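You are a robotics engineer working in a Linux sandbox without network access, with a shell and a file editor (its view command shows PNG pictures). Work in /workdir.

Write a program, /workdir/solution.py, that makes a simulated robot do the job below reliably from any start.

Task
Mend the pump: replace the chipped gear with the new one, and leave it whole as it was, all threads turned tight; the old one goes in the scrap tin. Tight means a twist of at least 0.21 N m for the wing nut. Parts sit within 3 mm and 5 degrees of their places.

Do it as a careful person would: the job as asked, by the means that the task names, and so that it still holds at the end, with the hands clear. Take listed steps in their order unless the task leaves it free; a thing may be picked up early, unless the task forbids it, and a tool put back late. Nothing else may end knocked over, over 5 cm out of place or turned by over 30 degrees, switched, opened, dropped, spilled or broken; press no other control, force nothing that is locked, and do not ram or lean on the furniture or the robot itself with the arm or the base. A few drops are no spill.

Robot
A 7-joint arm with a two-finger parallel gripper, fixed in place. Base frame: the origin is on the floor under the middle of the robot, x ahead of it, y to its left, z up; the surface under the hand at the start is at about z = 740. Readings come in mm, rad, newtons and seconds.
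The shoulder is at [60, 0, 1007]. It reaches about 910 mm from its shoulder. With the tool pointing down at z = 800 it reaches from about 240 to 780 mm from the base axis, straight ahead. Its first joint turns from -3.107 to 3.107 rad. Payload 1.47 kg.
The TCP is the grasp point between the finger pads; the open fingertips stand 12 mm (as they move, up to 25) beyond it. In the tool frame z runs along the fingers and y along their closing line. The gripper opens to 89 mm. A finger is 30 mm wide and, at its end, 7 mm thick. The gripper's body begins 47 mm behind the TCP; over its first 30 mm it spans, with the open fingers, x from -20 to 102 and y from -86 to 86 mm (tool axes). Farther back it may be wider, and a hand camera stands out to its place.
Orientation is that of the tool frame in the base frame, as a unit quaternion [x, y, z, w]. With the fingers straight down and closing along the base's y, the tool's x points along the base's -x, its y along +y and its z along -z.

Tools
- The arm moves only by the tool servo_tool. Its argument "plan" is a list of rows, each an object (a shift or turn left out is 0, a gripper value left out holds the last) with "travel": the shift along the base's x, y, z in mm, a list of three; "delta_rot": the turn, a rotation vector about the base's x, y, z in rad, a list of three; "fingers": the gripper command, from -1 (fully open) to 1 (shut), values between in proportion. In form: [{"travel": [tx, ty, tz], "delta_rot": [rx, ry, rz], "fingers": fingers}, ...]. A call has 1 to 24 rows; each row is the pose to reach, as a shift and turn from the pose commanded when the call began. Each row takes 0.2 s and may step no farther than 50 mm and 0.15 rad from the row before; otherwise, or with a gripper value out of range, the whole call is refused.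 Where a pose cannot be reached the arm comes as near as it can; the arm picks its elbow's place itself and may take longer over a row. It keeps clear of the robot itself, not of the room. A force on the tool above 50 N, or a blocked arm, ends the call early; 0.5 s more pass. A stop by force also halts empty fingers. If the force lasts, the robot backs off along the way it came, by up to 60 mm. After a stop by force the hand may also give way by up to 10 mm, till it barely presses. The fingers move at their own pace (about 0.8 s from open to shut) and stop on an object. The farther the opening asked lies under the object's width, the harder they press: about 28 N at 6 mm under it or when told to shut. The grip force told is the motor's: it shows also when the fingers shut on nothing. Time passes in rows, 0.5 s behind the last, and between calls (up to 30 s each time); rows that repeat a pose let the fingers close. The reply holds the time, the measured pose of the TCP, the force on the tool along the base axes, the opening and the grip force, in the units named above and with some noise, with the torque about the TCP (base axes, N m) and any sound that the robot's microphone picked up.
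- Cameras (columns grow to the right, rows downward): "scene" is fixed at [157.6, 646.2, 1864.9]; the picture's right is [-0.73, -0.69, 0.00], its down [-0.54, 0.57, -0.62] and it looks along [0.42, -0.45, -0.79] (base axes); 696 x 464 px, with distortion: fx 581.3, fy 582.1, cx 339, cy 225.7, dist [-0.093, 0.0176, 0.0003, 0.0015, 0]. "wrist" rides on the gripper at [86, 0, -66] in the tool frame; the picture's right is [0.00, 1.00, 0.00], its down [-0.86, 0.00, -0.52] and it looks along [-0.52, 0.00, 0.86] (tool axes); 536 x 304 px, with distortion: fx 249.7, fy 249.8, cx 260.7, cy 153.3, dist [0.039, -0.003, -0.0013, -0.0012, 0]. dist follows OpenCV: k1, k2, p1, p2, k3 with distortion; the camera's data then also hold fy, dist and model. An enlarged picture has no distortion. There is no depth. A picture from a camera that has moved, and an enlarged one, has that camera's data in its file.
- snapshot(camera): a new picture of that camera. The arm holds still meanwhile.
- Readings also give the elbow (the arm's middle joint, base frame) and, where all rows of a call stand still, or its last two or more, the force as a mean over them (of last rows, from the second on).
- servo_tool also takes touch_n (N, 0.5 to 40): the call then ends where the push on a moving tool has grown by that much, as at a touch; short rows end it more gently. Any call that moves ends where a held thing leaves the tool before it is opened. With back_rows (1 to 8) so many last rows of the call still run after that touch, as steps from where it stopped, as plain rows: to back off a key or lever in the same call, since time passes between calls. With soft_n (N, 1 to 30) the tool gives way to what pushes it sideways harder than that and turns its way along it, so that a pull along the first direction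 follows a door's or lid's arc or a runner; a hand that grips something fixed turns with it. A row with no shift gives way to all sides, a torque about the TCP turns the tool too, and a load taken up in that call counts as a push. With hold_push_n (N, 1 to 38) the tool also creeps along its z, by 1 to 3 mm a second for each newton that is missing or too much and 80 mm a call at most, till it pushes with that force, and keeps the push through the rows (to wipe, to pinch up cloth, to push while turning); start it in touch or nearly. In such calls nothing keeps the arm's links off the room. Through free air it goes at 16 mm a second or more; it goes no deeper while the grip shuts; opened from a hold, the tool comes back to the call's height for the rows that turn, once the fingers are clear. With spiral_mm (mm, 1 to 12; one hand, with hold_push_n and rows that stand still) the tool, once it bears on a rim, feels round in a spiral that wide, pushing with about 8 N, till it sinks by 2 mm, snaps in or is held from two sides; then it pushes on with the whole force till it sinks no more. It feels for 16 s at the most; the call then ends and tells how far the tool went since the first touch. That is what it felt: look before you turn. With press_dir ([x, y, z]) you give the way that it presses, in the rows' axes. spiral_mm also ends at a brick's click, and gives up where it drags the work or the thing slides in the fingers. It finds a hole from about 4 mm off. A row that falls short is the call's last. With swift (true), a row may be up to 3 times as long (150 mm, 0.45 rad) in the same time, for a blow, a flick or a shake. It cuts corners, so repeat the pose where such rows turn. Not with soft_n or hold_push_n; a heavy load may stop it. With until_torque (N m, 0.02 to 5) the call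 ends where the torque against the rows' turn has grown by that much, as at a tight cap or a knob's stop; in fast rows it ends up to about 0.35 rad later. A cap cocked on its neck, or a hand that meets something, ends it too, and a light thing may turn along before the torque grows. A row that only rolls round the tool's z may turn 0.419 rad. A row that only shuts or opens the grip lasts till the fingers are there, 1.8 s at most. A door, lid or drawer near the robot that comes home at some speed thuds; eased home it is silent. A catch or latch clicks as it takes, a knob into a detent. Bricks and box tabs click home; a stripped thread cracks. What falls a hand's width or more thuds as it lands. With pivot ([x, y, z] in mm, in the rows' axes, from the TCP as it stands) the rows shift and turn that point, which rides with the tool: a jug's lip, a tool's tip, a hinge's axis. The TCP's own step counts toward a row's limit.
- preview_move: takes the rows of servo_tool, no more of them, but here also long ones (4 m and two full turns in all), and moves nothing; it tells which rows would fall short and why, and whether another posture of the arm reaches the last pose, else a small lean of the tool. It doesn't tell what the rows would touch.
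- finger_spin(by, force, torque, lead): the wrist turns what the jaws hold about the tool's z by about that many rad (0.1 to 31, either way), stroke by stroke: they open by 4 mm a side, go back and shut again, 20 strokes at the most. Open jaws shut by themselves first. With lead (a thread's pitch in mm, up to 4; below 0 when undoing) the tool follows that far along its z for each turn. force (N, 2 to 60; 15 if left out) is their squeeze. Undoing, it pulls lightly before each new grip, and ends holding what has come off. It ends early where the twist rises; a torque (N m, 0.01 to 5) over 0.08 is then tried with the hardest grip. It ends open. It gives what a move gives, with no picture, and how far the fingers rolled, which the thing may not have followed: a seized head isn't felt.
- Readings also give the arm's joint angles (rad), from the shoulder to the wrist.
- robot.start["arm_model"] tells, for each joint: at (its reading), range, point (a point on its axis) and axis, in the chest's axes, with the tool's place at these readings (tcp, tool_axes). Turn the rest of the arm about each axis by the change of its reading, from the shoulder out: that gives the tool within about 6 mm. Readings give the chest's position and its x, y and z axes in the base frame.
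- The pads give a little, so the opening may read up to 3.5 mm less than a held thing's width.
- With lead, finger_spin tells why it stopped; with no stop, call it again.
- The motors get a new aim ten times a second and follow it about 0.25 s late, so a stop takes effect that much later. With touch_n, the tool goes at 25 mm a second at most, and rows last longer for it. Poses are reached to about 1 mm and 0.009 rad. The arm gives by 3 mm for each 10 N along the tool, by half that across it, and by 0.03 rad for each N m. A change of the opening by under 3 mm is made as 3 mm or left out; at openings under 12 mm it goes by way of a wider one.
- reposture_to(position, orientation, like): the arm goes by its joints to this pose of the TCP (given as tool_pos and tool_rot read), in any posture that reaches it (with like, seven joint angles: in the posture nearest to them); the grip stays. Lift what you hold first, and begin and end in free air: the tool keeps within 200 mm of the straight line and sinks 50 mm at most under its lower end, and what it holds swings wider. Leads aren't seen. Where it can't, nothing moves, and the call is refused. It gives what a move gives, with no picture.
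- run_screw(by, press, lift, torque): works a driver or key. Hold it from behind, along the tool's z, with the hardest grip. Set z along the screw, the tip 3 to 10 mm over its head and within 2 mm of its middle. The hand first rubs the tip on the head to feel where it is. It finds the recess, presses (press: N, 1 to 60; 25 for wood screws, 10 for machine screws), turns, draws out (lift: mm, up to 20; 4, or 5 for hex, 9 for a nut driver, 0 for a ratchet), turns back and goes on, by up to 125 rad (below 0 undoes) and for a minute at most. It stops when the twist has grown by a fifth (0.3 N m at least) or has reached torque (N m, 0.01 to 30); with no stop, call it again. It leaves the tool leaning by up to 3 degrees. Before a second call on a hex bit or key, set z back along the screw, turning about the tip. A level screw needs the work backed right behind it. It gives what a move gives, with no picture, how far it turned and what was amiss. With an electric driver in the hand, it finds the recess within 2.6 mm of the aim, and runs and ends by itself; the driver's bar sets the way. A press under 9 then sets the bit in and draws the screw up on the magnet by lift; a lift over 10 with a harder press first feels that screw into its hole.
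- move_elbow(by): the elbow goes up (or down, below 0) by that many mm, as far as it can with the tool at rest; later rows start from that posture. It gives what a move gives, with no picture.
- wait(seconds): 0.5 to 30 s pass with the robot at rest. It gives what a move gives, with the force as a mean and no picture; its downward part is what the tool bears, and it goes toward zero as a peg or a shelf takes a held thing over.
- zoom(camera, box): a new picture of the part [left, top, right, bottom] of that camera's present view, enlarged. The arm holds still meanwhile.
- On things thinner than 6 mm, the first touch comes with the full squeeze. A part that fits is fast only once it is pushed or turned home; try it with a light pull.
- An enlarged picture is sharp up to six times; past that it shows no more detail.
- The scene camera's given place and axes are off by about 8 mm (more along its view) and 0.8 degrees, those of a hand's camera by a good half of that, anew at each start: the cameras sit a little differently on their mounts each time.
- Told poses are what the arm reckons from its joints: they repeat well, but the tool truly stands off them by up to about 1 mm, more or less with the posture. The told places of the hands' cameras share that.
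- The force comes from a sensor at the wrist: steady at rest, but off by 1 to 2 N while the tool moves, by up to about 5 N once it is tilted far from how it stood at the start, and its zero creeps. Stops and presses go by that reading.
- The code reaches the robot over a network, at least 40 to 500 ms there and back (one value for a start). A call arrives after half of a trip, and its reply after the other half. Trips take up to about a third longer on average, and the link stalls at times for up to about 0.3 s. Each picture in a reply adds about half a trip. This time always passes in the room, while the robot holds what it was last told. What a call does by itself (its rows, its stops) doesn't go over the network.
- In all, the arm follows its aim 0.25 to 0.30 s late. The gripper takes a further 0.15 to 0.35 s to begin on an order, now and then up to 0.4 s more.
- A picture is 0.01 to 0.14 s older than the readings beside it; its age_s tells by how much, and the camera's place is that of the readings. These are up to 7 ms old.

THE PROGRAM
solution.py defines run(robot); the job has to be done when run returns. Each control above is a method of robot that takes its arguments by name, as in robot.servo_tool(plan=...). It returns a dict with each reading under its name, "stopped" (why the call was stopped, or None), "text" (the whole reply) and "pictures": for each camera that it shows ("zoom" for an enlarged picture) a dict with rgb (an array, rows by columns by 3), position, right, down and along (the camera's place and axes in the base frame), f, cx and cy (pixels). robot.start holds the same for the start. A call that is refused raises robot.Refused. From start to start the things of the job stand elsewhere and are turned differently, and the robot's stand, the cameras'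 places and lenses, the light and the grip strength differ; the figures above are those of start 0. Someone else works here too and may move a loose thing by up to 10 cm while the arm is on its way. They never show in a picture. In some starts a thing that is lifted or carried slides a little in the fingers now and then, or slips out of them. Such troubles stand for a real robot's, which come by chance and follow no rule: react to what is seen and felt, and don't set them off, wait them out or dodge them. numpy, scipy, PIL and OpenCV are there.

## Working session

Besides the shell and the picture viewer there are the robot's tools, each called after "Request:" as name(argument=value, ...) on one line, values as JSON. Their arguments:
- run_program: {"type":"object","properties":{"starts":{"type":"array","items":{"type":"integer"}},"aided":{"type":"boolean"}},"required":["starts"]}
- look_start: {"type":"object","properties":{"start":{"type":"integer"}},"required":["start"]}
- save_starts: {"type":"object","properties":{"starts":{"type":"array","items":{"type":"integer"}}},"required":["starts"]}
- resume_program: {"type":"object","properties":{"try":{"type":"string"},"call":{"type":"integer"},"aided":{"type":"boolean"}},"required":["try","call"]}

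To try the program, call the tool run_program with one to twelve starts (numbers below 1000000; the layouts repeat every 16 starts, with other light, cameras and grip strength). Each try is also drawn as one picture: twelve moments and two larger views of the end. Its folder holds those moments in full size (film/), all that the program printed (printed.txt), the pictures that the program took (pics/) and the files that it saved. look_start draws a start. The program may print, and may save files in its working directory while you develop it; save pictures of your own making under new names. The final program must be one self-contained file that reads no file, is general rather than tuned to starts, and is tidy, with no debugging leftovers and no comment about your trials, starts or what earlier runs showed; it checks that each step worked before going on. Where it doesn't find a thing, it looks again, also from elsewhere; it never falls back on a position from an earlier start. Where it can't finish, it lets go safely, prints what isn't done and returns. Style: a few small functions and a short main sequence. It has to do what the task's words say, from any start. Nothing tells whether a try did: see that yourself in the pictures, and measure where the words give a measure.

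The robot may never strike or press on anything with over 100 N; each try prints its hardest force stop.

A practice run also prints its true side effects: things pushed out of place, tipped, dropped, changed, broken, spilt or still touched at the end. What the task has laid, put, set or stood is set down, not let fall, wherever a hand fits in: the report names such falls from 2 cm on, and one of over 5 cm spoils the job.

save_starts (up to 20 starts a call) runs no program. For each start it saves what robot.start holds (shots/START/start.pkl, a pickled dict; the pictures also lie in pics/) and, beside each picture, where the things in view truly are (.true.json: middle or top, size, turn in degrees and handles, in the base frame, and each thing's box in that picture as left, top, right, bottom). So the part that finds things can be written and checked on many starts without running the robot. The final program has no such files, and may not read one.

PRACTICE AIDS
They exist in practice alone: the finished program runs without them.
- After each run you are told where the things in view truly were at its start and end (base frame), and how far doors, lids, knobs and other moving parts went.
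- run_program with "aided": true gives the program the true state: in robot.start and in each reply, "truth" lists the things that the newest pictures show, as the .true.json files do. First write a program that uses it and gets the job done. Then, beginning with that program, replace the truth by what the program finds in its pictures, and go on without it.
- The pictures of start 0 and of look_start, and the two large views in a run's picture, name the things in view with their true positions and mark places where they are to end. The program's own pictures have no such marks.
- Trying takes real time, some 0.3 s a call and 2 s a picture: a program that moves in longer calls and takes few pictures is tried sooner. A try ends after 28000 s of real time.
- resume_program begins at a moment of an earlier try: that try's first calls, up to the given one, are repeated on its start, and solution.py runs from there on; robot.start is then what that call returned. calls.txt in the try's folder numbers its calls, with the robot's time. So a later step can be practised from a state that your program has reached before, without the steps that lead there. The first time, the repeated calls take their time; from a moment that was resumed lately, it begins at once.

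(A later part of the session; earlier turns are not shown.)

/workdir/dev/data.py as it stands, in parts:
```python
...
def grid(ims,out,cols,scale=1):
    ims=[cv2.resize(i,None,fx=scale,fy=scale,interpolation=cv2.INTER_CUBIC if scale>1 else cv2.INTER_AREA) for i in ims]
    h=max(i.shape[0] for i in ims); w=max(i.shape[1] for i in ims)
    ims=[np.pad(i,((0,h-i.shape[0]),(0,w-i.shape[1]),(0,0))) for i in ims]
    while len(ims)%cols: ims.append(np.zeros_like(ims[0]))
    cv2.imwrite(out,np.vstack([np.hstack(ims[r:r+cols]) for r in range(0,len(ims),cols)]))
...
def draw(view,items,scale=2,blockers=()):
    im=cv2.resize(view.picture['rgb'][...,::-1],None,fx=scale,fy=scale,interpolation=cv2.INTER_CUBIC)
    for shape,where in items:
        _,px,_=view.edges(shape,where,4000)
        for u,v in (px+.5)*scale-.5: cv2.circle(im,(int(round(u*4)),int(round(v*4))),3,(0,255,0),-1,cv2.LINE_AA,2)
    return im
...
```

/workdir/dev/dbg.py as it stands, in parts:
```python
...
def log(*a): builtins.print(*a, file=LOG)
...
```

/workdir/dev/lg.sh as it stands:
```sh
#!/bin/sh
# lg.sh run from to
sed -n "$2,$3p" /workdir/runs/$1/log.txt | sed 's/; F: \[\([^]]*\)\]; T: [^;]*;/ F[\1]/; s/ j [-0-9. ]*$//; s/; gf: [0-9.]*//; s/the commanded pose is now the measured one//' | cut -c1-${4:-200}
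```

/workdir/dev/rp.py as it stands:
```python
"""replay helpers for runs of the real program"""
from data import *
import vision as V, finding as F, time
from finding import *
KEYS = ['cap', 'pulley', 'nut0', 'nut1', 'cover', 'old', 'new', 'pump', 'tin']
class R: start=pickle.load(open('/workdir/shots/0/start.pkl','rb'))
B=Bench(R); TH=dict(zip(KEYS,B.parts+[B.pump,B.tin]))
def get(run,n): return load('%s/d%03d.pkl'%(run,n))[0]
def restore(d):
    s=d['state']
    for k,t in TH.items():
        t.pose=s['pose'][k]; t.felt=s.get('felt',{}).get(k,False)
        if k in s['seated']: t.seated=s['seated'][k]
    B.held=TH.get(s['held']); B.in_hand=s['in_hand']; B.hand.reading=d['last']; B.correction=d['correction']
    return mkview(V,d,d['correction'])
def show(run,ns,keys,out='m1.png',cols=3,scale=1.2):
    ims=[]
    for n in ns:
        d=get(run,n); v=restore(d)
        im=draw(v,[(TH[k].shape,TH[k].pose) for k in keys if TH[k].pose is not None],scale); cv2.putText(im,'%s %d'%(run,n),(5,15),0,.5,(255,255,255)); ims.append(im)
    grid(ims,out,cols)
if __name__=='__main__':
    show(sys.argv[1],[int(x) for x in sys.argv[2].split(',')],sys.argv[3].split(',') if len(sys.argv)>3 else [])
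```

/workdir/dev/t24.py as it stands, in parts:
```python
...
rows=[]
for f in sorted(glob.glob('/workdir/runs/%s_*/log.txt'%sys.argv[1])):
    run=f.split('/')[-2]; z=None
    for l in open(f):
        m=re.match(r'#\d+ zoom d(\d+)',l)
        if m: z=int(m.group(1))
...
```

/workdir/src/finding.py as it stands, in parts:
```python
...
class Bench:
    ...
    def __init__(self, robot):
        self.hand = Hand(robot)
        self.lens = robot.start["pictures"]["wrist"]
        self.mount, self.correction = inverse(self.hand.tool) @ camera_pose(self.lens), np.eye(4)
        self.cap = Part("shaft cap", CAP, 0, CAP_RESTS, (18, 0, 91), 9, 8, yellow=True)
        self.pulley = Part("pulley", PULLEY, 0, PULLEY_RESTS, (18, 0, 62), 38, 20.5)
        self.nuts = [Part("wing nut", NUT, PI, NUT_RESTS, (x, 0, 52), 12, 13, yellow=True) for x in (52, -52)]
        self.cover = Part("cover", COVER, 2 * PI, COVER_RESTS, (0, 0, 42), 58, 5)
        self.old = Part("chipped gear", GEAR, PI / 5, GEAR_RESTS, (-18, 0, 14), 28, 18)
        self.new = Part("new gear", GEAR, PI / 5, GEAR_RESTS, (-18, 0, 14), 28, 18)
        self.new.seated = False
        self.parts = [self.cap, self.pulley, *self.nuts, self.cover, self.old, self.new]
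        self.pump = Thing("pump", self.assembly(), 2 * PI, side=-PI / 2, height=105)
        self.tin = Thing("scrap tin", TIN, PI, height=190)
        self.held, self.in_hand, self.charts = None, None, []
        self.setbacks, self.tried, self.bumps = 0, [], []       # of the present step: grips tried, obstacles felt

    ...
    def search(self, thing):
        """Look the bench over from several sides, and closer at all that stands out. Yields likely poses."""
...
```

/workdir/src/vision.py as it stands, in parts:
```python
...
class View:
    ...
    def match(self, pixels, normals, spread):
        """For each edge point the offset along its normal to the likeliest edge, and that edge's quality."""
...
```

```bash
cd /workdir; for s in 104 105 106 107 108 109; do echo "--- $s"; awk '/===== again cover 0/{f=1} f' runs/027_start$s/log.txt | grep -nE '=====|TOSS|GRIP|BUMP|!!|INHAND|SPOT|REFINE2' | cut -c1-170; done
```

```text
--- 104
1:===== again cover 0
12:    GRIP proper w 58.0 tip [-0.  0.  2.] line [ 0. -1.  0.] lean 0 0.0s
16:    REFINE2f 0.51 cover at [635.2 280.  804.4] yaw 90.6 tilt 0.0 | err [0.2 0.  0.4] yaw -90.0 tilt 0
23:    INHAND [-0.3 -0.2 23.8] pitch 0.0 cover at [635.  279.6 894.6] yaw 90.9 tilt 0.1 | err [-0.  -0.4  0.6] yaw -90.0 tilt 0
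25:TOSS cover [ 5. -7.]
27:===== again cover 1
51:    GRIP rough w 58.0 tip [-22.   0.  -4.] line [-0.  1.  0.] lean 34 1.3s
55:    REFINE2 0.54 cover at [635.4 279.7 783.7] yaw 44.3 tilt 179.2 | err [-78.6  -0.3  18.7] yaw 93.0 tilt 158
58:!! Setback: the cover has moved.
80:    GRIP rough w 62.8 tip [10.  3. -3.] line [0.3 1.  0. ] lean 34 1.0s
85:    REFINE2 0.33 cover at [635.2 281.4 784.2] yaw -38.7 tilt 179.3 | err [-78.8   1.4  19.2] yaw 93.0 tilt 158
94:!! Setback: the cover slipped out of the fingers.
124:    GRIP rough w 62.0 tip [ 1. -3. -4.] line [ 0.3  1.  -0. ] lean 34 1.3s
129:    REFINE2 0.49 cover at [633.5 281.  784.1] yaw 32.3 tilt 179.5 | err [-78.5   1.   20.1] yaw 92.0 tilt 169
136:!! Setback: the cover slipped out of the fingers.
163:    GRIP rough w 62.5 tip [10. -2. -4.] line [-0.3  1.   0. ] lean 34 1.1s
167:    REFINE2 0.37 cover at [633.  280.7 783.9] yaw -171.8 tilt 179.0 | err [-79.    0.7  20.9] yaw 91.0 tilt 173
170:!! Setback: the cover has moved.
182:    GRIP rough w 44.0 tip [-48.   3.  -6.] line [-0.3 -1.   0. ] lean 52 2.7s
187:    REFINE2 0.34 cover at [632.7 280.9 784.3] yaw 125.3 tilt 179.2 | err [-79.3   0.9  21.3] yaw 91.0 tilt 173
194:!! Setback: the fingers missed the cover.
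206:    GRIP proper w 58.0 tip [ 6. -0.  8.] line [-0.  1.  0.] lean 0 1.2s
210:    REFINE2 0.47 cover at [632.8 280.8 784.2] yaw -28.2 tilt 179.5 | err [-79.2   0.8  22.2] yaw 92.0 tilt 180
222:    INHAND [-6.5  0.  18.4] pitch 179.5 cover at [628.8 279.4 806.2] yaw 39.9 tilt 179.1 | err [-83.2  -0.6  44.2] yaw 92.0 tilt 180
223:    SPOT [421. -45. 748.] 0.0s
275:    GRIP proper w 58.0 tip [-2.  1. 14.] line [ 0.  -1.   0.1] lean 29 0.0s
280:    REFINE2 0.15 cover at [ 422.3 -115.5  768.4] yaw -165.9 tilt 176.1 | err [-289.7 -395.5    6.4] yaw 92.0 tilt 180
283:!! Setback: the cover has moved.
372:    GRIP rough w 48.4 tip [42. -3. -8.] line [-0.3 -1.   0.1] lean 52 3.5s
376:    REFINE2 0.34 cover at [ 423.9 -113.8  772.7] yaw -15.8 tilt 177.8 | err [-288.1 -393.8   10.7] yaw 92.0 tilt 180
382:!! Setback: the arm stopped: stopped in row 1: the held thing left the tool; the commanded pose is now the measured one.
400:    GRIP rough w 68.0 tip [15. -3. -6.] line [ 0.5 -0.9 -0.1] lean 34 2.2s
404:    REFINE2 0.89 cover at [ 423.3 -115.   771.4] yaw -84.7 tilt 176.0 | err [-288.7 -395.     9.4] yaw 92.0 tilt 180
412:!! Setback: the cover slipped out of the fingers.
413:!! FAILED cover 1
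--- 105
1:===== again cover 0
12:    GRIP proper w 58.0 tip [-0.  0.  2.] line [ 0. -1.  0.] lean 0 0.0s
16:    REFINE2f 0.55 cover at [584.  129.7 803.6] yaw 89.9 tilt 0.0 | err [ 0.  -0.3 -0.4] yaw -90.0 tilt 0
23:    INHAND [-0.4  0.  24.3] pitch 0.0 cover at [583.6 129.9 893.8] yaw 89.9 tilt 0.3 | err [-0.4 -0.1 -0.2] yaw -90.0 tilt 0
25:TOSS cover [-4. -4.]
27:===== again cover 1
62:    GRIP rough w 62.5 tip [11.  3. -4.] line [0.3 1.  0. ] lean 34 1.0s
66:    REFINE2 0.36 cover at [583.9 128.8 782.9] yaw 5.1 tilt 179.8 | err [86.9  5.8 20.9] yaw 82.0 tilt 180
73:!! Setback: the cover slipped out of the fingers.
97:    GRIP rough w 58.7 tip [24.  1. -8.] line [-0.3 -1.   0. ] lean 52 1.4s
101:    REFINE2 0.55 cover at [582.7 129.9 782.6] yaw -169.3 tilt 179.6 | err [85.7  6.9 20.6] yaw 82.0 tilt 180
111:!! Setback: the cover is stuck.
123:    GRIP rough w 55.9 tip [34. -0. -4.] line [-0. -1.  0.] lean 52 1.4s
127:    REFINE2 0.53 cover at [581.4 130.6 782.8] yaw -125.8 tilt 179.9 | err [84.4  7.6 20.8] yaw 82.0 tilt 180
136:!! Setback: the cover slipped out of the fingers.
167:    GRIP rough w 58.1 tip [-3.  0.  5.] line [0. 1. 0.] lean 34 0.9s
171:    REFINE2 0.70 cover at [581.1 131.  782.8] yaw -21.6 tilt 179.6 | err [84.1  8.  20.8] yaw 82.0 tilt 180
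180:!! Setback: the cover is stuck.
192:    GRIP rough w 68.1 tip [29.  7. -3.] line [ 0.9 -0.5 -0. ] lean 34 1.2s
196:    REFINE2 0.75 cover at [580.5 130.4 782.8] yaw -142.7 tilt 179.2 | err [83.5  7.4 20.8] yaw 82.0 tilt 180
206:!! Setback: the cover slipped out of the fingers.
246:    GRIP rough w 63.9 tip [25.  2. -3.] line [0.5 0.9 0. ] lean 34 1.5s
250:    REFINE2 0.39 cover at [578.9 132.6 783.3] yaw -87.0 tilt 179.8 | err [81.9  9.6 21.3] yaw 84.0 tilt 180
258:!! Setback: the cover slipped out of the fingers.
281:    GRIP rough w 63.0 tip [-32.  -1.   1.] line [-0.5  0.9  0.1] lean 52 3.2s
285:    REFINE2 0.44 cover at [578.9 134.1 780.2] yaw 131.6 tilt 175.2 | err [81.9 11.1 18.2] yaw 84.0 tilt 180
295:!! Setback: the cover slipped out of the fingers.
336:    GRIP rough w 62.5 tip [-11.   3.  -4.] line [ 0.3 -1.   0. ] lean 34 1.3s
340:    REFINE2 0.43 cover at [577.4 133.3 783.4] yaw -118.0 tilt 179.6 | err [81.4 10.3 21.4] yaw 85.0 tilt 180
348:!! Setback: the cover slipped out of the fingers.
349:!! FAILED cover 1
--- 106
1:===== again cover 0
12:    GRIP proper w 58.0 tip [ 0. -0.  2.] line [-0. -1.  0.] lean 0 0.0s
16:    REFINE2f 0.44 cover at [584.5 182.  802.9] yaw 90.4 tilt 0.0 | err [-0.5  1.  -1.1] yaw -90.0 tilt 0
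19:!! Setback: the cover has moved.
29:    GRIP proper w 58.0 tip [0. 0. 2.] line [-0.  1.  0.] lean 0 0.0s
33:    REFINE2f 0.48 cover at [584.6 183.1 802.9] yaw 90.6 tilt 0.0 | err [-0.4  2.1 -1.1] yaw -90.0 tilt 0
40:    INHAND [-0.1 -0.3 24.7] pitch 0.0 cover at [584.8 183.5 893.2] yaw 90.7 tilt 0.2 | err [-0.2  2.5 -0.8] yaw -90.0 tilt 0
42:TOSS cover [ 1. -3.]
44:===== again cover 1
61:    GRIP proper w 58.0 tip [0. 0. 3.] line [-0.  1.  0.] lean 21 0.0s
65:    REFINE2 0.51 cover at [586.  180.6 849.4] yaw -86.6 tilt 20.9 | err [-1.   1.6 -1.6] yaw 92.0 tilt 20
73:    INHAND [-0.3  0.7 23.6] pitch 0.0 cover at [585.9 180.2 882.7] yaw -86.5 tilt 20.8 | err [-1.1  1.2 -1.3] yaw 92.0 tilt 20
75:TOSS cover [ 1. 23.]
77:===== again cover 2
102:    GRIP rough w 58.5 tip [ 5. -0.  3.] line [ 0.  -1.   0.1] lean 34 0.8s
106:    REFINE2 0.39 cover at [584.3 182.8 782.8] yaw -95.3 tilt 179.3 | err [-79.7 -19.2  13.8] yaw 115.0 tilt 10
115:!! Setback: the cover is stuck.
126:    GRIP rough w 58.7 tip [24.  1. -8.] line [-0.3 -1.   0. ] lean 52 1.2s
130:    REFINE2 0.51 cover at [584.5 182.4 782.9] yaw 3.2 tilt 179.5 | err [-79.5 -19.6  13.9] yaw 115.0 tilt 10
140:!! Setback: the cover is stuck.
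152:    GRIP rough w 62.9 tip [28.  1. 16.] line [0.5 0.9 0. ] lean 52 3.5s
156:    REFINE2 0.21 cover at [586.3 184.6 782.7] yaw -90.5 tilt 7.3 | err [-77.7 -17.4  13.7] yaw 114.0 tilt 10
159:!! Setback: the cover has moved.
181:    GRIP rough w 62.2 tip [11.  3. -4.] line [ 0.3  1.  -0. ] lean 34 1.2s
185:    REFINE2 0.10 cover at [583.2 183.6 781.5] yaw -82.4 tilt 179.0 | err [-80.8 -18.4  12.5] yaw 114.0 tilt 10
188:!! Setback: the cover has moved.
200:    GRIP rough w 62.2 tip [-11.   2.  -5.] line [ 0.3 -1.   0. ] lean 34 1.0s
204:    REFINE2 0.42 cover at [583.1 182.6 782.3] yaw 144.6 tilt 179.0 | err [-80.9 -19.4  13.3] yaw 114.0 tilt 10
211:!! Setback: the cover slipped out of the fingers.
244:    GRIP rough w 50.5 tip [-39.   1.  -8.] line [0.3 1.  0. ] lean 52 1.5s
248:    REFINE2 0.50 cover at [583.  183.5 783. ] yaw -70.5 tilt 178.9 | err [-82.  -18.5  14. ] yaw 114.0 tilt 10
256:!! Setback: the cover slipped out of the fingers.
280:    GRIP rough w 66.7 tip [ 3.  6. 19.] line [ 0.5 -0.9  0. ] lean 34 4.1s
284:    REFINE2 0.23 cover at [586.4 186.1 783.7] yaw 90.7 tilt 6.8 | err [-78.6 -15.9  14.7] yaw 114.0 tilt 10
287:!! Setback: the cover has moved.
299:    GRIP rough w 58.0 tip [20.  0. -1.] line [0. 1. 0.] lean 34 1.1s
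303:    REFINE2 0.43 cover at [583.7 183.4 783.6] yaw -166.5 tilt 179.8 | err [-81.3 -18.6  14.6] yaw 114.0 tilt 10
313:!! Setback: the cover is stuck.
314:!! FAILED cover 2
--- 107
1:===== again cover 0
10:    GRIP proper w 58.0 tip [-0.  0.  2.] line [-0. -1.  0.] lean 0 0.0s
14:    REFINE2f 0.50 cover at [584.8 280.5 802.4] yaw 89.9 tilt 0.0 | err [-0.2 -0.5 -1.6] yaw -90.0 tilt 0
21:    INHAND [-0.6  0.1 25.5] pitch 0.0 cover at [585.  280.3 893.1] yaw 89.6 tilt 0.3 | err [ 0.  -0.7 -1.9] yaw -90.0 tilt 0
23:TOSS cover [ 6. -0.]
25:===== again cover 1
47:    GRIP rough w 64.5 tip [-26.   1.  -4.] line [-0.5  0.9  0. ] lean 52 3.1s
51:    REFINE2 0.34 cover at [586.6 280.6 767.2] yaw -176.9 tilt 173.9 | err [-79.4 -11.4   4.2] yaw 114.0 tilt 178
61:!! Setback: the cover slipped out of the fingers.
97:    GRIP rough w 58.3 tip [-6.  0.  1.] line [ 0. -1. -0.] lean 34 0.8s
101:    REFINE2 0.53 cover at [584.3 281.6 781.9] yaw 50.6 tilt 179.4 | err [-81.7 -10.4  18.9] yaw 113.0 tilt 178
110:!! Setback: the cover is stuck.
123:    GRIP rough w 62.1 tip [11.  3. -4.] line [0.3 1.  0. ] lean 34 1.6s
128:    REFINE2 0.47 cover at [583.7 281.7 782.3] yaw -79.0 tilt 179.6 | err [-82.3 -10.3  19.3] yaw 113.0 tilt 178
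131:!! Setback: the cover has moved.
142:    GRIP rough w 62.2 tip [27.  1. -8.] line [-0.5 -0.9  0. ] lean 52 1.0s
147:    REFINE2 0.61 cover at [584.3 281.4 782.2] yaw 34.4 tilt 179.1 | err [-81.7 -10.6  19.2] yaw 113.0 tilt 178
156:!! Setback: the cover slipped out of the fingers.
187:    GRIP rough w 62.9 tip [26.  2. -8.] line [-0.5 -0.9  0. ] lean 52 1.2s
192:    REFINE2 0.29 cover at [582.7 282.3 783.5] yaw -65.3 tilt 175.7 | err [-83.3  -9.7  20.5] yaw 113.0 tilt 178
201:!! Setback: the cover slipped out of the fingers.
225:    GRIP rough w 61.4 tip [28. -1. 17.] line [0.5 0.9 0.1] lean 52 3.3s
229:    REFINE2 0.19 cover at [586.1 282.6 780.3] yaw -88.6 tilt 9.5 | err [-80.9 -10.4  17.3] yaw 112.0 tilt 178
232:!! Setback: the cover has moved.
245:    GRIP rough w 48.8 tip [-42.   5.  -7.] line [0.5 0.9 0. ] lean 52 2.6s
249:    REFINE2 0.50 cover at [586.4 283.1 782.3] yaw 65.4 tilt 178.8 | err [-80.6  -9.9  19.3] yaw 112.0 tilt 178
256:!! Setback: the fingers missed the cover.
268:    GRIP rough w 22.0 tip [10.  0. 14.] line [0. 1. 0.] lean 0 0.3s
272:    REFINE2 0.12 cover at [590.4 286.8 791.3] yaw 92.5 tilt 0.0 | err [-77.6  -7.2  28.3] yaw 109.0 tilt 177
275:!! Setback: the cover has moved.
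276:!! FAILED cover 1
--- 108
1:===== again cover 0
12:    GRIP proper w 58.0 tip [0. 0. 2.] line [ 0. -1.  0.] lean 0 0.0s
16:    REFINE2f 0.52 cover at [634.2 329.9 802.5] yaw 90.1 tilt 0.0 | err [-0.8 -0.1 -1.5] yaw -90.0 tilt 0
23:    INHAND [-0.5  0.5 24.9] pitch 0.0 cover at [635.1 329.5 893.1] yaw 90.1 tilt 0.1 | err [-0.9 -0.5 -1.9] yaw -90.0 tilt 0
25:TOSS cover [-6.  2.]
27:===== again cover 1
53:    GRIP rough w 62.2 tip [-27.  -1.  -8.] line [0.5 0.9 0. ] lean 52 1.0s
57:    REFINE2 0.47 cover at [634.2 330.7 782.5] yaw -105.7 tilt 179.3 | err [82.2  5.7 19.5] yaw 76.0 tilt 177
65:!! Setback: the cover slipped out of the fingers.
85:    GRIP rough w 59.9 tip [21. -4. 12.] line [-0.3  0.9  0.3] lean 52 3.1s
89:    REFINE2 0.27 cover at [638.3 331.4 773. ] yaw -87.7 tilt 14.5 | err [86.3  6.4 10. ] yaw 76.0 tilt 178
100:    INHAND [ 4.   5.8 46.6] pitch 45.1 cover at [636.2 330.2 799.5] yaw -87.1 tilt 14.0 | err [84.2  5.2 36.5] yaw 78.0 tilt 178
101:    SPOT [444.  35. 746.] 0.0s
103:!! Setback: the cover slipped out of the fingers.
125:    GRIP rough w 72.2 tip [-7. -5. 16.] line [-0.5  0.9  0. ] lean 52 3.2s
130:    REFINE2 0.28 cover at [633.8 333.3 785.7] yaw 98.8 tilt 0.0 | err [81.8  8.3 22.7] yaw 78.0 tilt 178
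133:!! Setback: the cover has moved.
159:    GRIP rough w 62.5 tip [11.  3. -4.] line [ 0.3  1.  -0. ] lean 34 0.8s
164:    REFINE2 0.49 cover at [631.5 332.4 782.8] yaw 138.0 tilt 179.8 | err [79.5  7.4 19.8] yaw 78.0 tilt 178
167:!! Setback: the cover has moved.
179:    GRIP rough w 62.8 tip [-10.  -3.  -3.] line [-0.3 -1.  -0. ] lean 34 1.0s
184:    REFINE2 0.12 cover at [631.5 329.3 777. ] yaw 136.3 tilt 178.5 | err [79.5  4.3 14. ] yaw 78.0 tilt 178
187:!! Setback: the cover has moved.
198:    GRIP rough w 58.2 tip [4. 0. 4.] line [-0. -1. -0.] lean 34 0.8s
202:    REFINE2 0.52 cover at [630.2 333.5 780.1] yaw -159.2 tilt 178.0 | err [78.2  8.5 17.1] yaw 78.0 tilt 178
213:!! Setback: the cover is stuck.
226:    GRIP rough w 65.9 tip [-22.  -2.  -6.] line [ 0.5  0.9 -0. ] lean 52 1.8s
232:    REFINE2 0.66 cover at [631.7 331.2 781.9] yaw -55.7 tilt 179.2 | err [79.7  6.2 18.9] yaw 78.0 tilt 178
242:!! Setback: the cover slipped out of the fingers.
275:    GRIP rough w 57.6 tip [36. -2. -2.] line [-0.5 -0.9 -0. ] lean 52 1.6s
280:    REFINE2 0.46 cover at [628.3 330.9 782.7] yaw 126.7 tilt 179.2 | err [77.3  5.9 19.7] yaw 79.0 tilt 177
283:!! Setback: the cover has moved.
284:!! FAILED cover 1
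--- 109
1:===== again cover 0
12:    GRIP proper w 58.0 tip [-0. -0.  2.] line [ 0. -1.  0.] lean 0 0.0s
16:    REFINE2f 0.53 cover at [735.  131.1 803.1] yaw 90.1 tilt 0.0 | err [ 0.   0.1 -0.9] yaw -90.0 tilt 0
23:    INHAND [-0.5  0.1 24.1] pitch 0.0 cover at [735.2 130.3 894.1] yaw 89.9 tilt 0.2 | err [ 0.2  0.3 -0.9] yaw -90.0 tilt 0
25:TOSS cover [ 6. -0.]
27:===== again cover 1
66:    GRIP rough w 62.2 tip [-11.   3.  -4.] line [-0.3  1.   0. ] lean 34 1.0s
71:    REFINE2 0.57 cover at [735.2 131.4 782.6] yaw 81.6 tilt 177.6 | err [-105.8   -9.6   20.6] yaw 104.0 tilt 0
80:!! Setback: the cover slipped out of the fingers.
102:    GRIP rough w 62.5 tip [-11.   3.  -4.] line [ 0.3 -1.   0. ] lean 34 1.1s
107:    REFINE2 0.47 cover at [733.3 130.9 783.3] yaw 69.9 tilt 179.3 | err [-107.7  -10.1   21.3] yaw 104.0 tilt 0
116:!! Setback: the cover slipped out of the fingers.
152:    GRIP rough w 59.5 tip [30. -0. 18.] line [-0.5  0.9  0. ] lean 52 2.7s
158:    REFINE2 0.42 cover at [740.6 129.9 770.5] yaw 101.7 tilt 0.0 | err [-100.4  -11.1    8.5] yaw 104.0 tilt 0
166:    BUMP [array([12., 37., 34.])]
167:!! Setback: something is in the way at the cover.
180:    GRIP rough w 52.3 tip [41. -0. -4.] line [ 0. -1.  0.] lean 52 2.5s
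185:    REFINE2 0.00 cover at [730.1 131.3 774.6] yaw 104.6 tilt 173.5 | err [-110.9   -9.7   12.6] yaw 104.0 tilt 0
188:!! Setback: the cover has moved.
201:    GRIP rough w 57.2 tip [30.  1. -6.] line [0.3 1.  0. ] lean 34 2.8s
206:    REFINE2 0.00 cover at [732.3 128.6 773.2] yaw 177.2 tilt 178.5 | err [-108.7  -12.4   11.2] yaw 104.0 tilt 0
209:!! Setback: the cover has moved.
244:    GRIP rough w 22.0 tip [14.  4. 20.] line [0.7 0.7 0. ] lean 34 0.2s
249:    REFINE2 0.59 cover at [840.2 141.9 760. ] yaw -75.9 tilt 0.0 | err [-0.8  0.9 -2. ] yaw 104.0 tilt 0
258:    INHAND [ -6.1 -12.5  46.2] pitch 33.9 cover at [840.  141.4 791.7] yaw -75.9 tilt 0.3 | err [ 0.   0.4 -1.3] yaw 104.0 tilt 0
259:    SPOT [ 517. -157.  747.] 0.0s
272:    GRIP proper w 58.0 tip [-0.  0.  2.] line [-0.  1.  0.] lean 0 0.0s
276:    REFINE2 0.59 cover at [ 518.2 -156.9  748.7] yaw -108.5 tilt 0.0 | err [ 0.2  0.1 -1.3] yaw 71.0 tilt 0
285:    INHAND [ 0.1  0.3 24. ] pitch 0.0 cover at [ 518.1 -156.5  782. ] yaw -108.5 tilt 0.0 | err [ 0.1  0.5 -1. ] yaw 71.0 tilt 0
287:TOSS cover [ 6. -4.]
289:===== again cover 2
333:    GRIP rough w 57.8 tip [ 0.  5. 20.] line [ 1. -0. -0.] lean 34 0.3s
337:    REFINE2 0.55 cover at [850.  161.6 760.8] yaw -76.8 tilt 0.0 | err [ 0.   0.6 -1.2] yaw 103.0 tilt 0
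347:    INHAND [-16.3  -0.2  36.5] pitch 33.3 cover at [849.7 162.1 792.8] yaw -76.7 tilt 1.0 | err [-0.3  1.1 -2.2] yaw 103.0 tilt 1
348:    SPOT [487. -97. 747.] 0.0s
359:    GRIP proper w 58.0 tip [0. 0. 2.] line [ 0. -1.  0.] lean 0 0.0s
363:    REFINE2 0.60 cover at [486.1 -96.2 748.8] yaw -2.4 tilt 0.0 | err [-0.9  0.8 -1.2] yaw 178.0 tilt 0
372:    INHAND [ 0.  -0.5 23.4] pitch 0.0 cover at [486.5 -95.5 782.7] yaw -2.2 tilt 0.1 | err [-0.5  0.5 -1.3] yaw 178.0 tilt 0
374:TOSS cover [44. 37.]
376:===== again cover 3
401:    GRIP rough w 70.3 tip [24. 15. -3.] line [ 1.  -0.3 -0. ] lean 34 0.6s
406:    REFINE2 0.60 cover at [818.5 150.  760.4] yaw -71.6 tilt 178.9 | err [-0.5  1.  -1.6] yaw -101.0 tilt 180
409:!! Setback: the cover has moved.
420:    GRIP rough w 72.7 tip [-16.   2.   1.] line [-0.5  0.9  0. ] lean 17 0.6s
425:    REFINE2 0.78 cover at [818.5 150.1 760.3] yaw 110.7 tilt 178.6 | err [-0.5  1.1 -1.7] yaw -101.0 tilt 180
431:!! Setback: the arm stopped: stopped in row 1: the held thing left the tool; the commanded pose is now the measured one.
453:    GRIP rough w 62.8 tip [ 2.  3. -4.] line [-0.3  1.  -0. ] lean 34 0.6s
458:    REFINE2 0.60 cover at [844.6 177.2 760.2] yaw -177.5 tilt 179.6 | err [-0.4  1.2 -1.8] yaw -148.0 tilt 180
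468:    BUMP []
469:!! Setback: something is in the way at the cover.
481:    GRIP rough w 64.4 tip [-14.   1.   1.] line [-0.3  1.  -0. ] lean 17 0.8s
486:    REFINE2 0.67 cover at [844.3 177.4 760.7] yaw -72.8 tilt 179.4 | err [-0.7  1.4 -1.3] yaw -148.0 tilt 180
493:!! Setback: the arm stopped: stopped in row 1: the held thing left the tool; the commanded pose is now the measured one.
512:    GRIP rough w 58.2 tip [12. -0. 10.] line [0. 1. 0.] lean 34 0.2s
516:    REFINE2 0.56 cover at [858.6 199.4 760.2] yaw -37.6 tilt 179.2 | err [-0.4  0.4 -1.8] yaw 176.0 tilt 180
525:    INHAND [-4.4 -0.6  6.6] pitch -146.2 cover at [858.3 199.2 792.5] yaw 42.5 tilt 178.9 | err [-0.7  1.2 -1.5] yaw 177.0 tilt 180
526:    SPOT [ 497. -127.  747.] 0.0s
589:    GRIP rough w 55.1 tip [35. -0. -5.] line [ 0. -1.  0.] lean 52 1.3s
594:    REFINE2 0.60 cover at [731.3 130.1 782.2] yaw -12.0 tilt 178.8 | err [340.3 236.1  13.2] yaw 170.0 tilt 90
597:!! Setback: the cover has moved.
621:    GRIP rough w 62.2 tip [12. -2. -5.] line [-0.3  1.   0. ] lean 34 1.4s
626:    REFINE2 0.41 cover at [731.1 130.2 783.1] yaw -111.9 tilt 179.4 | err [340.1 236.2  14.1] yaw 170.0 tilt 90
635:!! Setback: the cover slipped out of the fingers.
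660:    GRIP rough w 58.9 tip [20. -1. -2.] line [ 0.  -1.   0.2] lean 34 2.7s
664:    REFINE2 0.00 cover at [730.8 129.6 758.7] yaw -94.7 tilt 169.9 | err [339.8 235.6 -10.3] yaw 170.0 tilt 90
667:!! Setback: the cover has moved.
697:    GRIP rough w 64.4 tip [-25.  -1.  -4.] line [0.5 0.9 0. ] lean 34 1.2s
702:    REFINE2 0.00 cover at [729.7 130.3 778.8] yaw -79.9 tilt 174.5 | err [338.7 236.3   9.8] yaw 170.0 tilt 90
705:!! Setback: the cover has moved.
706:!! FAILED cover 3
```

```bash
cd /workdir/dev; export PYTHONDONTWRITEBYTECODE=1; cat > t25.py <<'E'
"""the picture before the first GRIP after each TOSS"""
from rp import *
import re, glob
KEY={'shaft cap':'cap','pulley':'pulley','wing nut':'nut0','chipped gear':'old','cover':'cover','new gear':'new'}
ims=[]
for f in sorted(glob.glob('/workdir/runs/%s_*/log.txt'%sys.argv[1])):
    run=f.split('/')[-2]; z=None; name=None
    for l in open(f):
        m=re.match(r'#\d+ zoom d(\d+)',l)
        if m: z=int(m.group(1))
        m=re.match(r'TOSS (.*) \[',l)
        if m and re.search(sys.argv[2],m.group(1)): name=m.group(1)
        if 'GRIP' in l and name:
            v=restore(get(run,z)); th=TH[KEY[name]]
            im=draw(v,[(th.shape,th.pose)] if len(sys.argv)>3 and th.pose is not None else [],1.0); cv2.putText(im,'%s %s %d'%(run[-3:],name,z),(85,15),0,.5,(255,255,255)); ims.append(im[:,80:456]); name=None
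grid(ims,'m1.png',3)
E
python t25.py 027 cover
```

```text
(no output)
```

View /workdir/dev/m1.png

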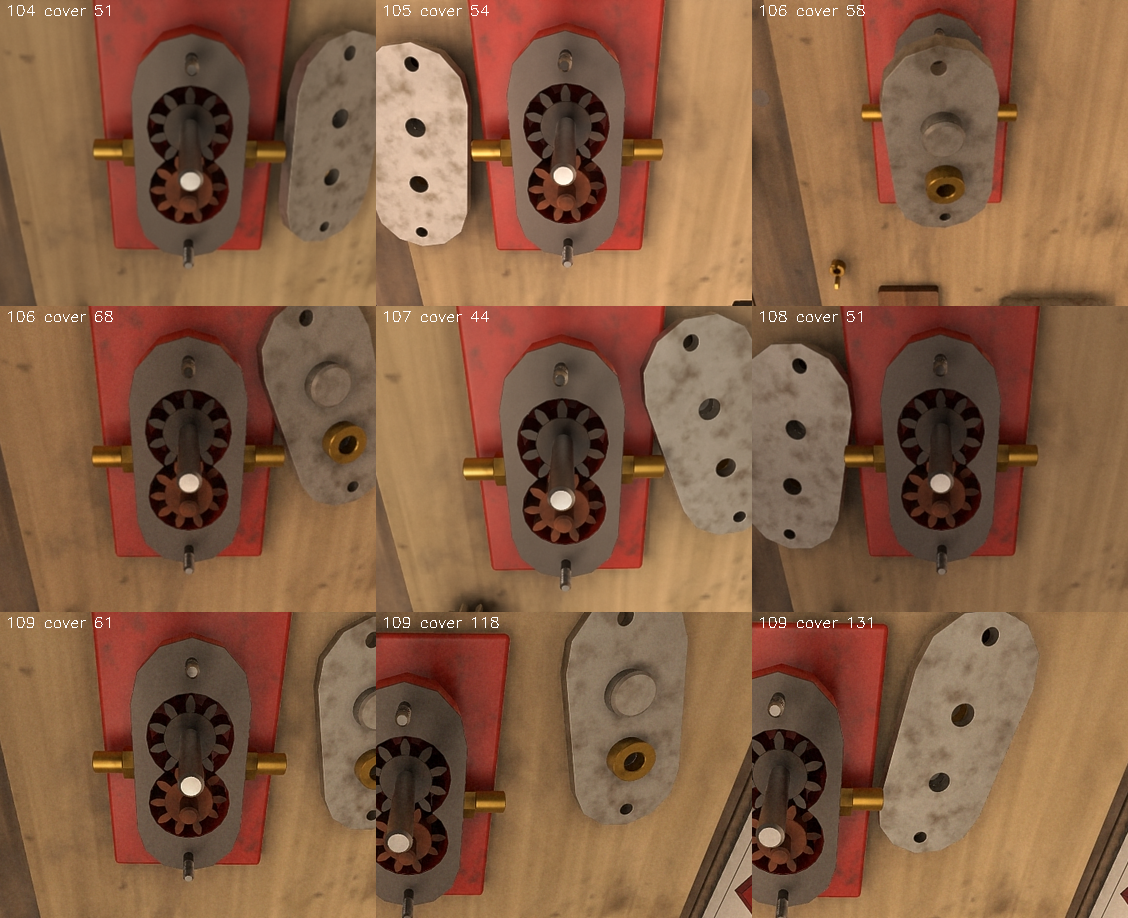

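```bash
cd /workdir; n=$(grep -n '===== again cover 3' runs/027_start109/log.txt | cut -d: -f1); dev/lg.sh 027_start109 $((n+18)) $((n+160)) 170 | grep -v '^#[0-9]* zoom' | grep -v 'RECOG 0.[012]'
```

```text
    REFINE1f 0.56 pump at [731.8 130.1 783.1] yaw 87.4 tilt 0.0 | err [-0.2  1.1 -0.9] yaw -93.0 tilt 0
    PUMP pump at [731.8 130.1 783.1] yaw 87.4 tilt 0.0 | err [-0.2  1.1 -0.9] yaw -93.0 tilt 0 [-1.6  4.3 12.7] gear -17.7
#414   855.3; p: [745.1, 135.2, 910.4] F[1.1, -0.1, 0.8] gap: 88.3 yaw -93 lean 0
    REFINE1 0.64 cover at [819.  150.3 760.2] yaw 87.0 tilt 179.5 | err [-0.   1.3 -1.8] yaw -101.0 tilt 180
    RECOG 0.64 cover [819. 150. 750.] [(0.64, 179), (0.32, 0), (0.16, 13), (0.16, 8)] 0.8s cover at [819.  150.3 760.2] yaw -93.6 tilt 179.5 | err [-0.   1.3 -1.8] yaw -1
    REFINE1 0.32 cover at [819.1 150.3 770.1] yaw -100.8 tilt 0.0 | err [0.1 1.3 8.1] yaw -101.0 tilt 180
    GRIP rough w 70.3 tip [24. 15. -3.] line [ 1.  -0.3 -0. ] lean 34 0.6s
#416   862.1; p: [749.7, 125.3, 845.9] F[1.3, 0.2, 0.9] gap: 88.3 yaw -176 lean 34
#417   863.0; p: [769.8, 127.7, 821.4] F[-1.1, -0.1, 7.3] gap: 88.3 yaw -176 lean 34
    OFF 4.4 [0.1 0.8 4.3]
    REFINE2 0.60 cover at [818.5 150.  760.4] yaw -71.6 tilt 178.9 | err [-0.5  1.  -1.6] yaw -101.0 tilt 180
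    RECOG 0.81 cover [819. 150. 750.] [(0.81, 179), (0.81, 179), (0.4, 0), (0.24, 11)] 0.7s cover at [818.5 149.9 760. ] yaw -31.7 tilt 179.5 | err [-0.5  0.9 -2. ] yaw -
    REFINE1 0.40 cover at [818.5 150.  770.1] yaw 79.4 tilt 0.0 | err [-0.5  1.   8.1] yaw -101.0 tilt 180
!! Setback: the cover has moved.
#419   866.4; p: [747.4, 125.8, 850.0] F[1.3, 0.3, 0.9] gap: 88.3 yaw -175 lean 34
#420   871.9; p: [731.4, 130.2, 907.0] F[1.1, -0.3, 1.2] gap: 88.3 yaw -54 lean 0
    REFINE1f 0.48 pump at [731.4 130.2 783.1] yaw 87.2 tilt 0.0 | err [-0.6  1.2 -0.9] yaw -93.0 tilt 0
    PUMP pump at [731.4 130.2 783.1] yaw 87.2 tilt 0.0 | err [-0.6  1.2 -0.9] yaw -93.0 tilt 0 [-1.6  4.3 12.7] gear 18.0
#422   875.6; p: [745.2, 135.8, 910.0] F[1.3, 0.1, 0.8] gap: 88.3 yaw -144 lean 0
    REFINE1 0.85 cover at [819.  150.1 759.8] yaw -1.8 tilt 179.3 | err [-0.   1.1 -2.2] yaw -101.0 tilt 180
    RECOG 0.85 cover [819. 150. 750.] [(0.85, 179), (0.85, 179), (0.36, 0), (0.35, 175)] 0.7s cover at [819.  150.1 759.7] yaw -2.0 tilt 179.3 | err [-0.   1.1 -2.3] yaw 
    REFINE1 0.36 cover at [818.9 150.1 770.1] yaw 79.4 tilt 0.0 | err [-0.1  1.1  8.1] yaw -101.0 tilt 180
    GRIP rough w 72.7 tip [-16.   2.   1.] line [-0.5  0.9  0. ] lean 17 0.6s
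#424   879.7; p: [801.0, 114.8, 852.0] F[1.2, -0.1, 1.2] gap: 88.3 yaw -130 lean 17
#425   881.4; p: [808.7, 122.0, 820.1] F[1.3, 0.1, 0.8] gap: 88.3 yaw -130 lean 17
    OFF 1.9 [ 1.2 -0.2  1.5]
    REFINE2 0.78 cover at [818.5 150.1 760.3] yaw 110.7 tilt 178.6 | err [-0.5  1.1 -1.7] yaw -101.0 tilt 180
    RECOG 0.81 cover [819. 150. 750.] [(0.81, 179), (0.81, 179), (0.39, 0), (0.39, 0)] 0.8s cover at [818.5 149.9 760.5] yaw -136.3 tilt 179.6 | err [-0.5  0.9 -1.5] yaw 
    REFINE1 0.39 cover at [818.6 149.9 770.5] yaw 79.5 tilt 0.0 | err [-0.4  0.9  8.5] yaw -101.0 tilt 180
#427   884.7; p: [809.3, 124.3, 810.3] F[1.4, 0.0, 1.1] gap: 88.3 yaw -130 lean 17
#428  {'touch_n': 5} 886.6; p: [813.5, 129.9, 786.9] F[1.4, 0.1, 1.0] gap: 88.3 yaw -130 lean 17
#429   889.3; p: [814.2, 130.2, 790.2] F[1.2, 0.0, 2.0] gap: 0.0; stopped in row 1: the held thing left the tool;  yaw -131 lean 17
!! Setback: the arm stopped: stopped in row 1: the held thing left the tool; .
#430   892.0; p: [806.5, 121.3, 826.1] F[1.5, 0.0, 1.0] gap: 16.1 yaw -131 lean 17
    OFF 2.3 [ 0.1  0.1 -2.3]
#431   898.4; p: [735.1, 127.8, 902.4] F[1.3, -0.1, 0.9] gap: 16.1 yaw -280 lean 0
#432   901.3; p: [731.2, 130.3, 905.8] F[1.2, -0.1, 0.9] gap: 88.8 yaw -311 lean 0
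    REFINE1f 0.51 pump at [731.1 129.9 783.1] yaw 87.7 tilt 0.0 | err [ 0.1  0.9 -0.9] yaw -92.0 tilt 0
    PUMP pump at [731.1 129.9 783.1] yaw 87.7 tilt 0.0 | err [ 0.1  0.9 -0.9] yaw -92.0 tilt 0 [-1.6  4.3 12.7] gear 18.5
#434   904.4; p: [429.5, 129.7, 1048.6] F[1.4, 0.0, 0.9] gap: 88.8 yaw -311 lean 0
    OFF 1.5 [-0.5 -0.3 -1.4]
#435 reposture_to  906.7; p: [430.1, 129.9, 1049.6] F[1.2, -0.2, 0.8] gap: 88.8 yaw -311 lean 0
#436   912.0; p: [643.0, 133.0, 955.2] F[1.5, -0.2, 1.0] gap: 88.8 yaw -488 lean 0
#437   915.1; p: [745.4, 135.2, 909.4] F[1.5, 0.1, 0.7] gap: 88.8 yaw -40 lean 0
    REFINE1 0.05 cover at [815.1 149.2 756.6] yaw -106.9 tilt 177.2 | err [-29.9 -26.8  -5.4] yaw -148.0 tilt 180
    RECOG 0.62 cover [818. 150. 750.] [(0.62, 179), (0.62, 179), (0.31, 0), (0.3, 0)] 1.4s cover at [845.2 177.6 759.8] yaw -24.9 tilt 179.5 | err [ 0.2  1.6 -2.2] yaw -1
    REFINE1 0.31 cover at [845.2 177.5 769.9] yaw 31.6 tilt 0.0 | err [0.2 1.5 7.9] yaw -148.0 tilt 180
#439   918.2; p: [742.8, 154.3, 909.7] F[1.4, -0.1, 0.7] gap: 88.8 yaw -41 lean 0
    REFINE1 0.63 cover at [845.4 177.5 759.5] yaw -71.0 tilt 179.6 | err [ 0.4  1.5 -2.5] yaw -148.0 tilt 180
    RECOG 0.63 cover [845. 178. 750.] [(0.63, 179), (0.63, 179), (0.31, 0), (0.31, 0)] 1.0s cover at [845.4 177.5 759.5] yaw 107.9 tilt 179.6 | err [ 0.4  1.5 -2.5] yaw -
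    REFINE1 0.31 cover at [845.3 177.5 769.7] yaw 31.6 tilt 0.0 | err [0.3 1.5 7.7] yaw -148.0 tilt 180
    GRIP rough w 62.8 tip [ 2.  3. -4.] line [-0.3  1.  -0. ] lean 34 0.6s
#441   926.7; p: [800.2, 162.6, 846.7] F[1.6, 0.1, 0.6] gap: 78.7 yaw -163 lean 34
#442   928.4; p: [819.8, 166.8, 819.3] F[1.5, 0.2, 0.8] gap: 78.7 yaw -163 lean 34
    OFF 1.5 [ 0.5 -0.7  1.2]
    REFINE2 0.60 cover at [844.6 177.2 760.2] yaw -177.5 tilt 179.6 | err [-0.4  1.2 -1.8] yaw -148.0 tilt 180
    RECOG 0.82 cover [845. 178. 750.] [(0.82, 179), (0.4, 0), (0.4, 0), (0.4, 0)] 1.0s cover at [844.5 177.1 760.3] yaw -43.8 tilt 179.8 | err [-0.5  1.1 -1.7] yaw -148.0
    REFINE1 0.40 cover at [844.6 177.2 770.3] yaw 31.5 tilt 0.0 | err [-0.4  1.2  8.3] yaw -148.0 tilt 180
#444   931.0; p: [823.9, 168.4, 815.2] F[0.6, -0.4, 5.1] gap: 78.7 yaw -163 lean 34
    OFF 4.6 [ 0.1 -0.4  4.6]
#445  {'touch_n': 5} 932.8; p: [834.3, 171.0, 798.5] F[2.4, 0.4, 1.9] gap: 78.7; stopped in row 6: touch; online yaw -163 lean 34
#446   934.1; p: [835.9, 170.8, 796.1] F[2.5, 0.4, 2.3] gap: 78.7 yaw -163 lean 34
    OFF 2.5 [ 1.8 -1.1  1.3]
#447   935.0; p: [824.9, 168.5, 813.2] F[2.7, 0.4, 2.1] gap: 78.7 yaw -163 lean 34
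    OFF 2.5 [ 1.6 -0.1  1.9]
    BUMP []
!! Setback: something is in the way at the cover.
#448   936.9; p: [803.7, 160.7, 847.0] F[1.8, 0.1, 0.7] gap: 88.8 yaw -163 lean 34
    OFF 3.6 [ 2.1 -1.4  2.6]
#449   940.6; p: [732.2, 129.9, 906.5] F[1.5, 0.0, 0.6] gap: 88.8 yaw -182 lean 1
    REFINE1f 0.54 pump at [730.6 130.2 783.1] yaw 87.6 tilt 0.0 | err [-0.4  1.2 -0.9] yaw -92.0 tilt 0
    PUMP pump at [730.6 130.2 783.1] yaw 87.6 tilt 0.0 | err [-0.4  1.2 -0.9] yaw -92.0 tilt 0 [-1.6  4.3 12.7] gear -18.1
#451   944.4; p: [743.3, 153.9, 909.7] F[1.5, -0.1, 0.7] gap: 88.8 yaw -273 lean 1
    REFINE1 0.69 cover at [845.2 178.1 759.7] yaw -25.1 tilt 179.8 | err [ 0.2  2.1 -2.3] yaw -148.0 tilt 180
    RECOG 0.69 cover [845. 177. 750.] [(0.69, 179), (0.69, 179), (0.4, 0), (0.39, 0)] 1.1s cover at [845.2 178.1 759.7] yaw -25.2 tilt 179.8 | err [ 0.2  2.1 -2.3] yaw -1
    REFINE1 0.39 cover at [845.1 178.  769.9] yaw 31.5 tilt 0.0 | err [0.1 2.  7.9] yaw -148.0 tilt 180
    GRIP rough w 64.4 tip [-14.   1.   1.] line [-0.3  1.  -0. ] lean 17 0.8s
#453   952.1; p: [808.9, 162.3, 853.1] F[1.6, 0.1, 0.5] gap: 80.9 yaw -163 lean 17
#454   953.9; p: [819.5, 165.2, 822.6] F[1.7, 0.2, 0.4] gap: 80.9 yaw -163 lean 17
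    OFF 2.6 [ 1.  -0.1  2.4]
    REFINE2 0.67 cover at [844.3 177.4 760.7] yaw -72.8 tilt 179.4 | err [-0.7  1.4 -1.3] yaw -148.0 tilt 180
    RECOG 0.84 cover [845. 178. 750.] [(0.84, 179), (0.43, 0), (0.43, 0), (0.42, 0)] 1.1s cover at [844.2 177.3 760.5] yaw 50.9 tilt 179.7 | err [-0.8  1.3 -1.5] yaw -148
    REFINE1 0.43 cover at [844.2 177.3 770.5] yaw 31.5 tilt 0.0 | err [-0.8  1.3  8.5] yaw -148.0 tilt 180
#456   956.5; p: [821.5, 165.0, 814.3] F[1.6, 0.2, 0.8] gap: 80.9 yaw -163 lean 17
    OFF 3.1 [ 1.2 -0.4  2.9]
#457  {'touch_n': 5} 959.3; p: [827.3, 167.2, 787.6] F[1.8, 0.1, 0.5] gap: 80.9 yaw -163 lean 17
#458   961.4; p: [828.3, 167.2, 794.3] F[2.0, -0.4, 2.1] gap: 0.0; stopped in row 1: the held thing left the tool;  yaw -164 lean 17
!! Setback: the arm stopped: stopped in row 1: the held thing left the tool; .
#459   963.5; p: [816.7, 164.2, 831.9] F[1.7, 0.1, 0.4] gap: 16.1 yaw -164 lean 17
#460   969.1; p: [731.2, 131.3, 905.4] F[1.7, -0.1, 0.7] gap: 16.1 yaw -14 lean 0
#461   971.2; p: [730.4, 130.4, 905.7] F[1.5, -0.1, 0.6] gap: 88.8 yaw -6 lean 0
    REFINE1f 0.57 pump at [731.  130.1 783.1] yaw 87.6 tilt 0.0 | err [-0.   1.1 -0.9] yaw -92.0 tilt 0
    PUMP pump at [731.  130.1 783.1] yaw 87.6 tilt 0.0 | err [-0.   1.1 -0.9] yaw -92.0 tilt 0 [-1.6  4.3 12.7] gear -18.2
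#463   974.3; p: [429.4, 129.8, 1049.0] F[1.5, -0.3, 0.3] gap: 88.8 yaw -6 lean 0
#464 reposture_to  976.8; p: [429.8, 130.2, 1050.1] F[1.4, 0.1, 0.4] gap: 88.8 yaw -6 lean 0
#465   980.1; p: [741.9, 154.7, 910.8] F[1.7, -0.3, 1.2] gap: 88.8 yaw -92 lean 0
    REFINE1 0.04 cover at [837.  182.9 760.1] yaw -139.9 tilt 177.7 | err [-22.  -16.1  -1.9] yaw 176.0 tilt 180
    RECOG 0.64 cover [844. 177. 750.] [(0.64, 179), (0.33, 0), (0.33, 0), (0.32, 0)] 1.3s cover at [859.6 199.5 760.2] yaw -51.5 tilt 179.1 | err [ 0.6  0.5 -1.8] yaw 176
    REFINE1 0.32 cover at [859.5 199.5 770.6] yaw -3.6 tilt 0.0 | err [0.5 0.5 8.6] yaw 176.0 tilt 180
#467   983.2; p: [738.6, 169.3, 910.2] F[1.4, -0.1, 0.5] gap: 88.8 yaw -92 lean 0
    REFINE1 0.61 cover at [860.2 199.2 758.9] yaw 81.1 tilt 178.7 | err [ 1.2  0.2 -3.1] yaw 176.0 tilt 180
    RECOG 0.61 cover [860. 200. 750.] [(0.61, 178), (0.61, 178), (0.34, 0), (0.34, 0)] 1.0s cover at [860.2 199.2 758.9] yaw -100.6 tilt 178.7 | err [ 1.2  0.2 -3.1] yaw 
    REFINE1 0.34 cover at [859.6 199.6 770.2] yaw -3.6 tilt 0.0 | err [0.6 0.6 8.2] yaw 176.0 tilt 180
    GRIP rough w 58.2 tip [12. -0. 10.] line [0. 1. 0.] lean 34 0.2s
#469   990.5; p: [820.9, 201.7, 834.2] F[1.6, 0.2, 0.5] gap: 73.9 yaw -183 lean 34
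#470   992.2; p: [841.6, 200.4, 806.2] F[1.5, 0.1, 0.4] gap: 73.9 yaw -183 lean 34
    REFINE2 0.56 cover at [858.6 199.4 760.2] yaw -37.6 tilt 179.2 | err [-0.4  0.4 -1.8] yaw 176.0 tilt 180
    RECOG 0.69 cover [860. 199. 749.] [(0.69, 179), (0.26, 0), (0.15, 12), (0.14, 13)] 0.9s cover at [858.6 199.5 760. ] yaw -11.4 tilt 179.5 | err [-0.4  0.5 -2. ] yaw 1
    REFINE1 0.29 cover at [858.6 199.5 770. ] yaw -3.7 tilt 0.0 | err [-0.4  0.5  8. ] yaw 176.0 tilt 180
#472   995.6; p: [845.4, 199.7, 798.4] F[1.5, 0.3, 0.5] gap: 73.9 yaw -183 lean 34
#473  {'touch_n': 5} 997.5; p: [857.9, 199.5, 777.9] F[1.4, 0.3, 0.6] gap: 73.9 yaw -183 lean 34
#474   999.5; p: [858.0, 199.1, 777.9] F[1.8, 0.3, 0.7] gap: 58.1 yaw -183 lean 34
#475  {'touch_n': 12} 1000.8; p: [858.2, 198.2, 786.1] F[1.2, 0.0, -1.2] gap: 58.1 yaw -183 lean 34
#476   1002.6; p: [858.2, 198.8, 810.5] F[1.6, 0.3, -1.2] gap: 58.1 yaw -183 lean 34
    INHAND [-4.4 -0.6  6.6] pitch -146.2 cover at [858.3 199.2 792.5] yaw 42.5 tilt 178.9 | err [-0.7  1.2 -1.5] yaw 177.0 tilt 180
    SPOT [ 497. -127.  747.] 0.0s
#478   1008.4; p: [498.5, -110.4, 924.2] F[1.1, 0.3, -1.4] gap: 58.1 yaw -92 lean 31
#479   1010.9; p: [498.5, -110.1, 855.7] F[1.1, 0.3, -1.5] gap: 58.1 yaw -92 lean 55
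#480   1011.8; p: [498.5, -109.4, 829.1] F[1.2, 0.3, -1.6] gap: 58.1 yaw -92 lean 54
#481  {'touch_n': 3} 1014.7; p: [499.1, -108.9, 804.3] F[1.1, 0.5, 0.4] gap: 58.1; stopped in row 11: touch; online yaw -92 lean 55
#482   1017.0; p: [500.1, -79.9, 824.6] F[1.0, 0.0, 0.3] gap: 74.4 yaw -92 lean 54
#483   1020.9; p: [498.0, -127.0, 953.6] F[1.3, 0.1, 0.4] gap: 88.3 yaw -92 lean 0
    REFINE1 0.02 cover at [ 506.7 -124.4  802.8] yaw -81.6 tilt 93.8 | err [115.7 -18.4  33.8] yaw 170.0 tilt 90
#485   1025.4; p: [429.5, 130.6, 1049.7] F[1.2, 0.0, 0.3] gap: 88.3 yaw -92 lean 0
```

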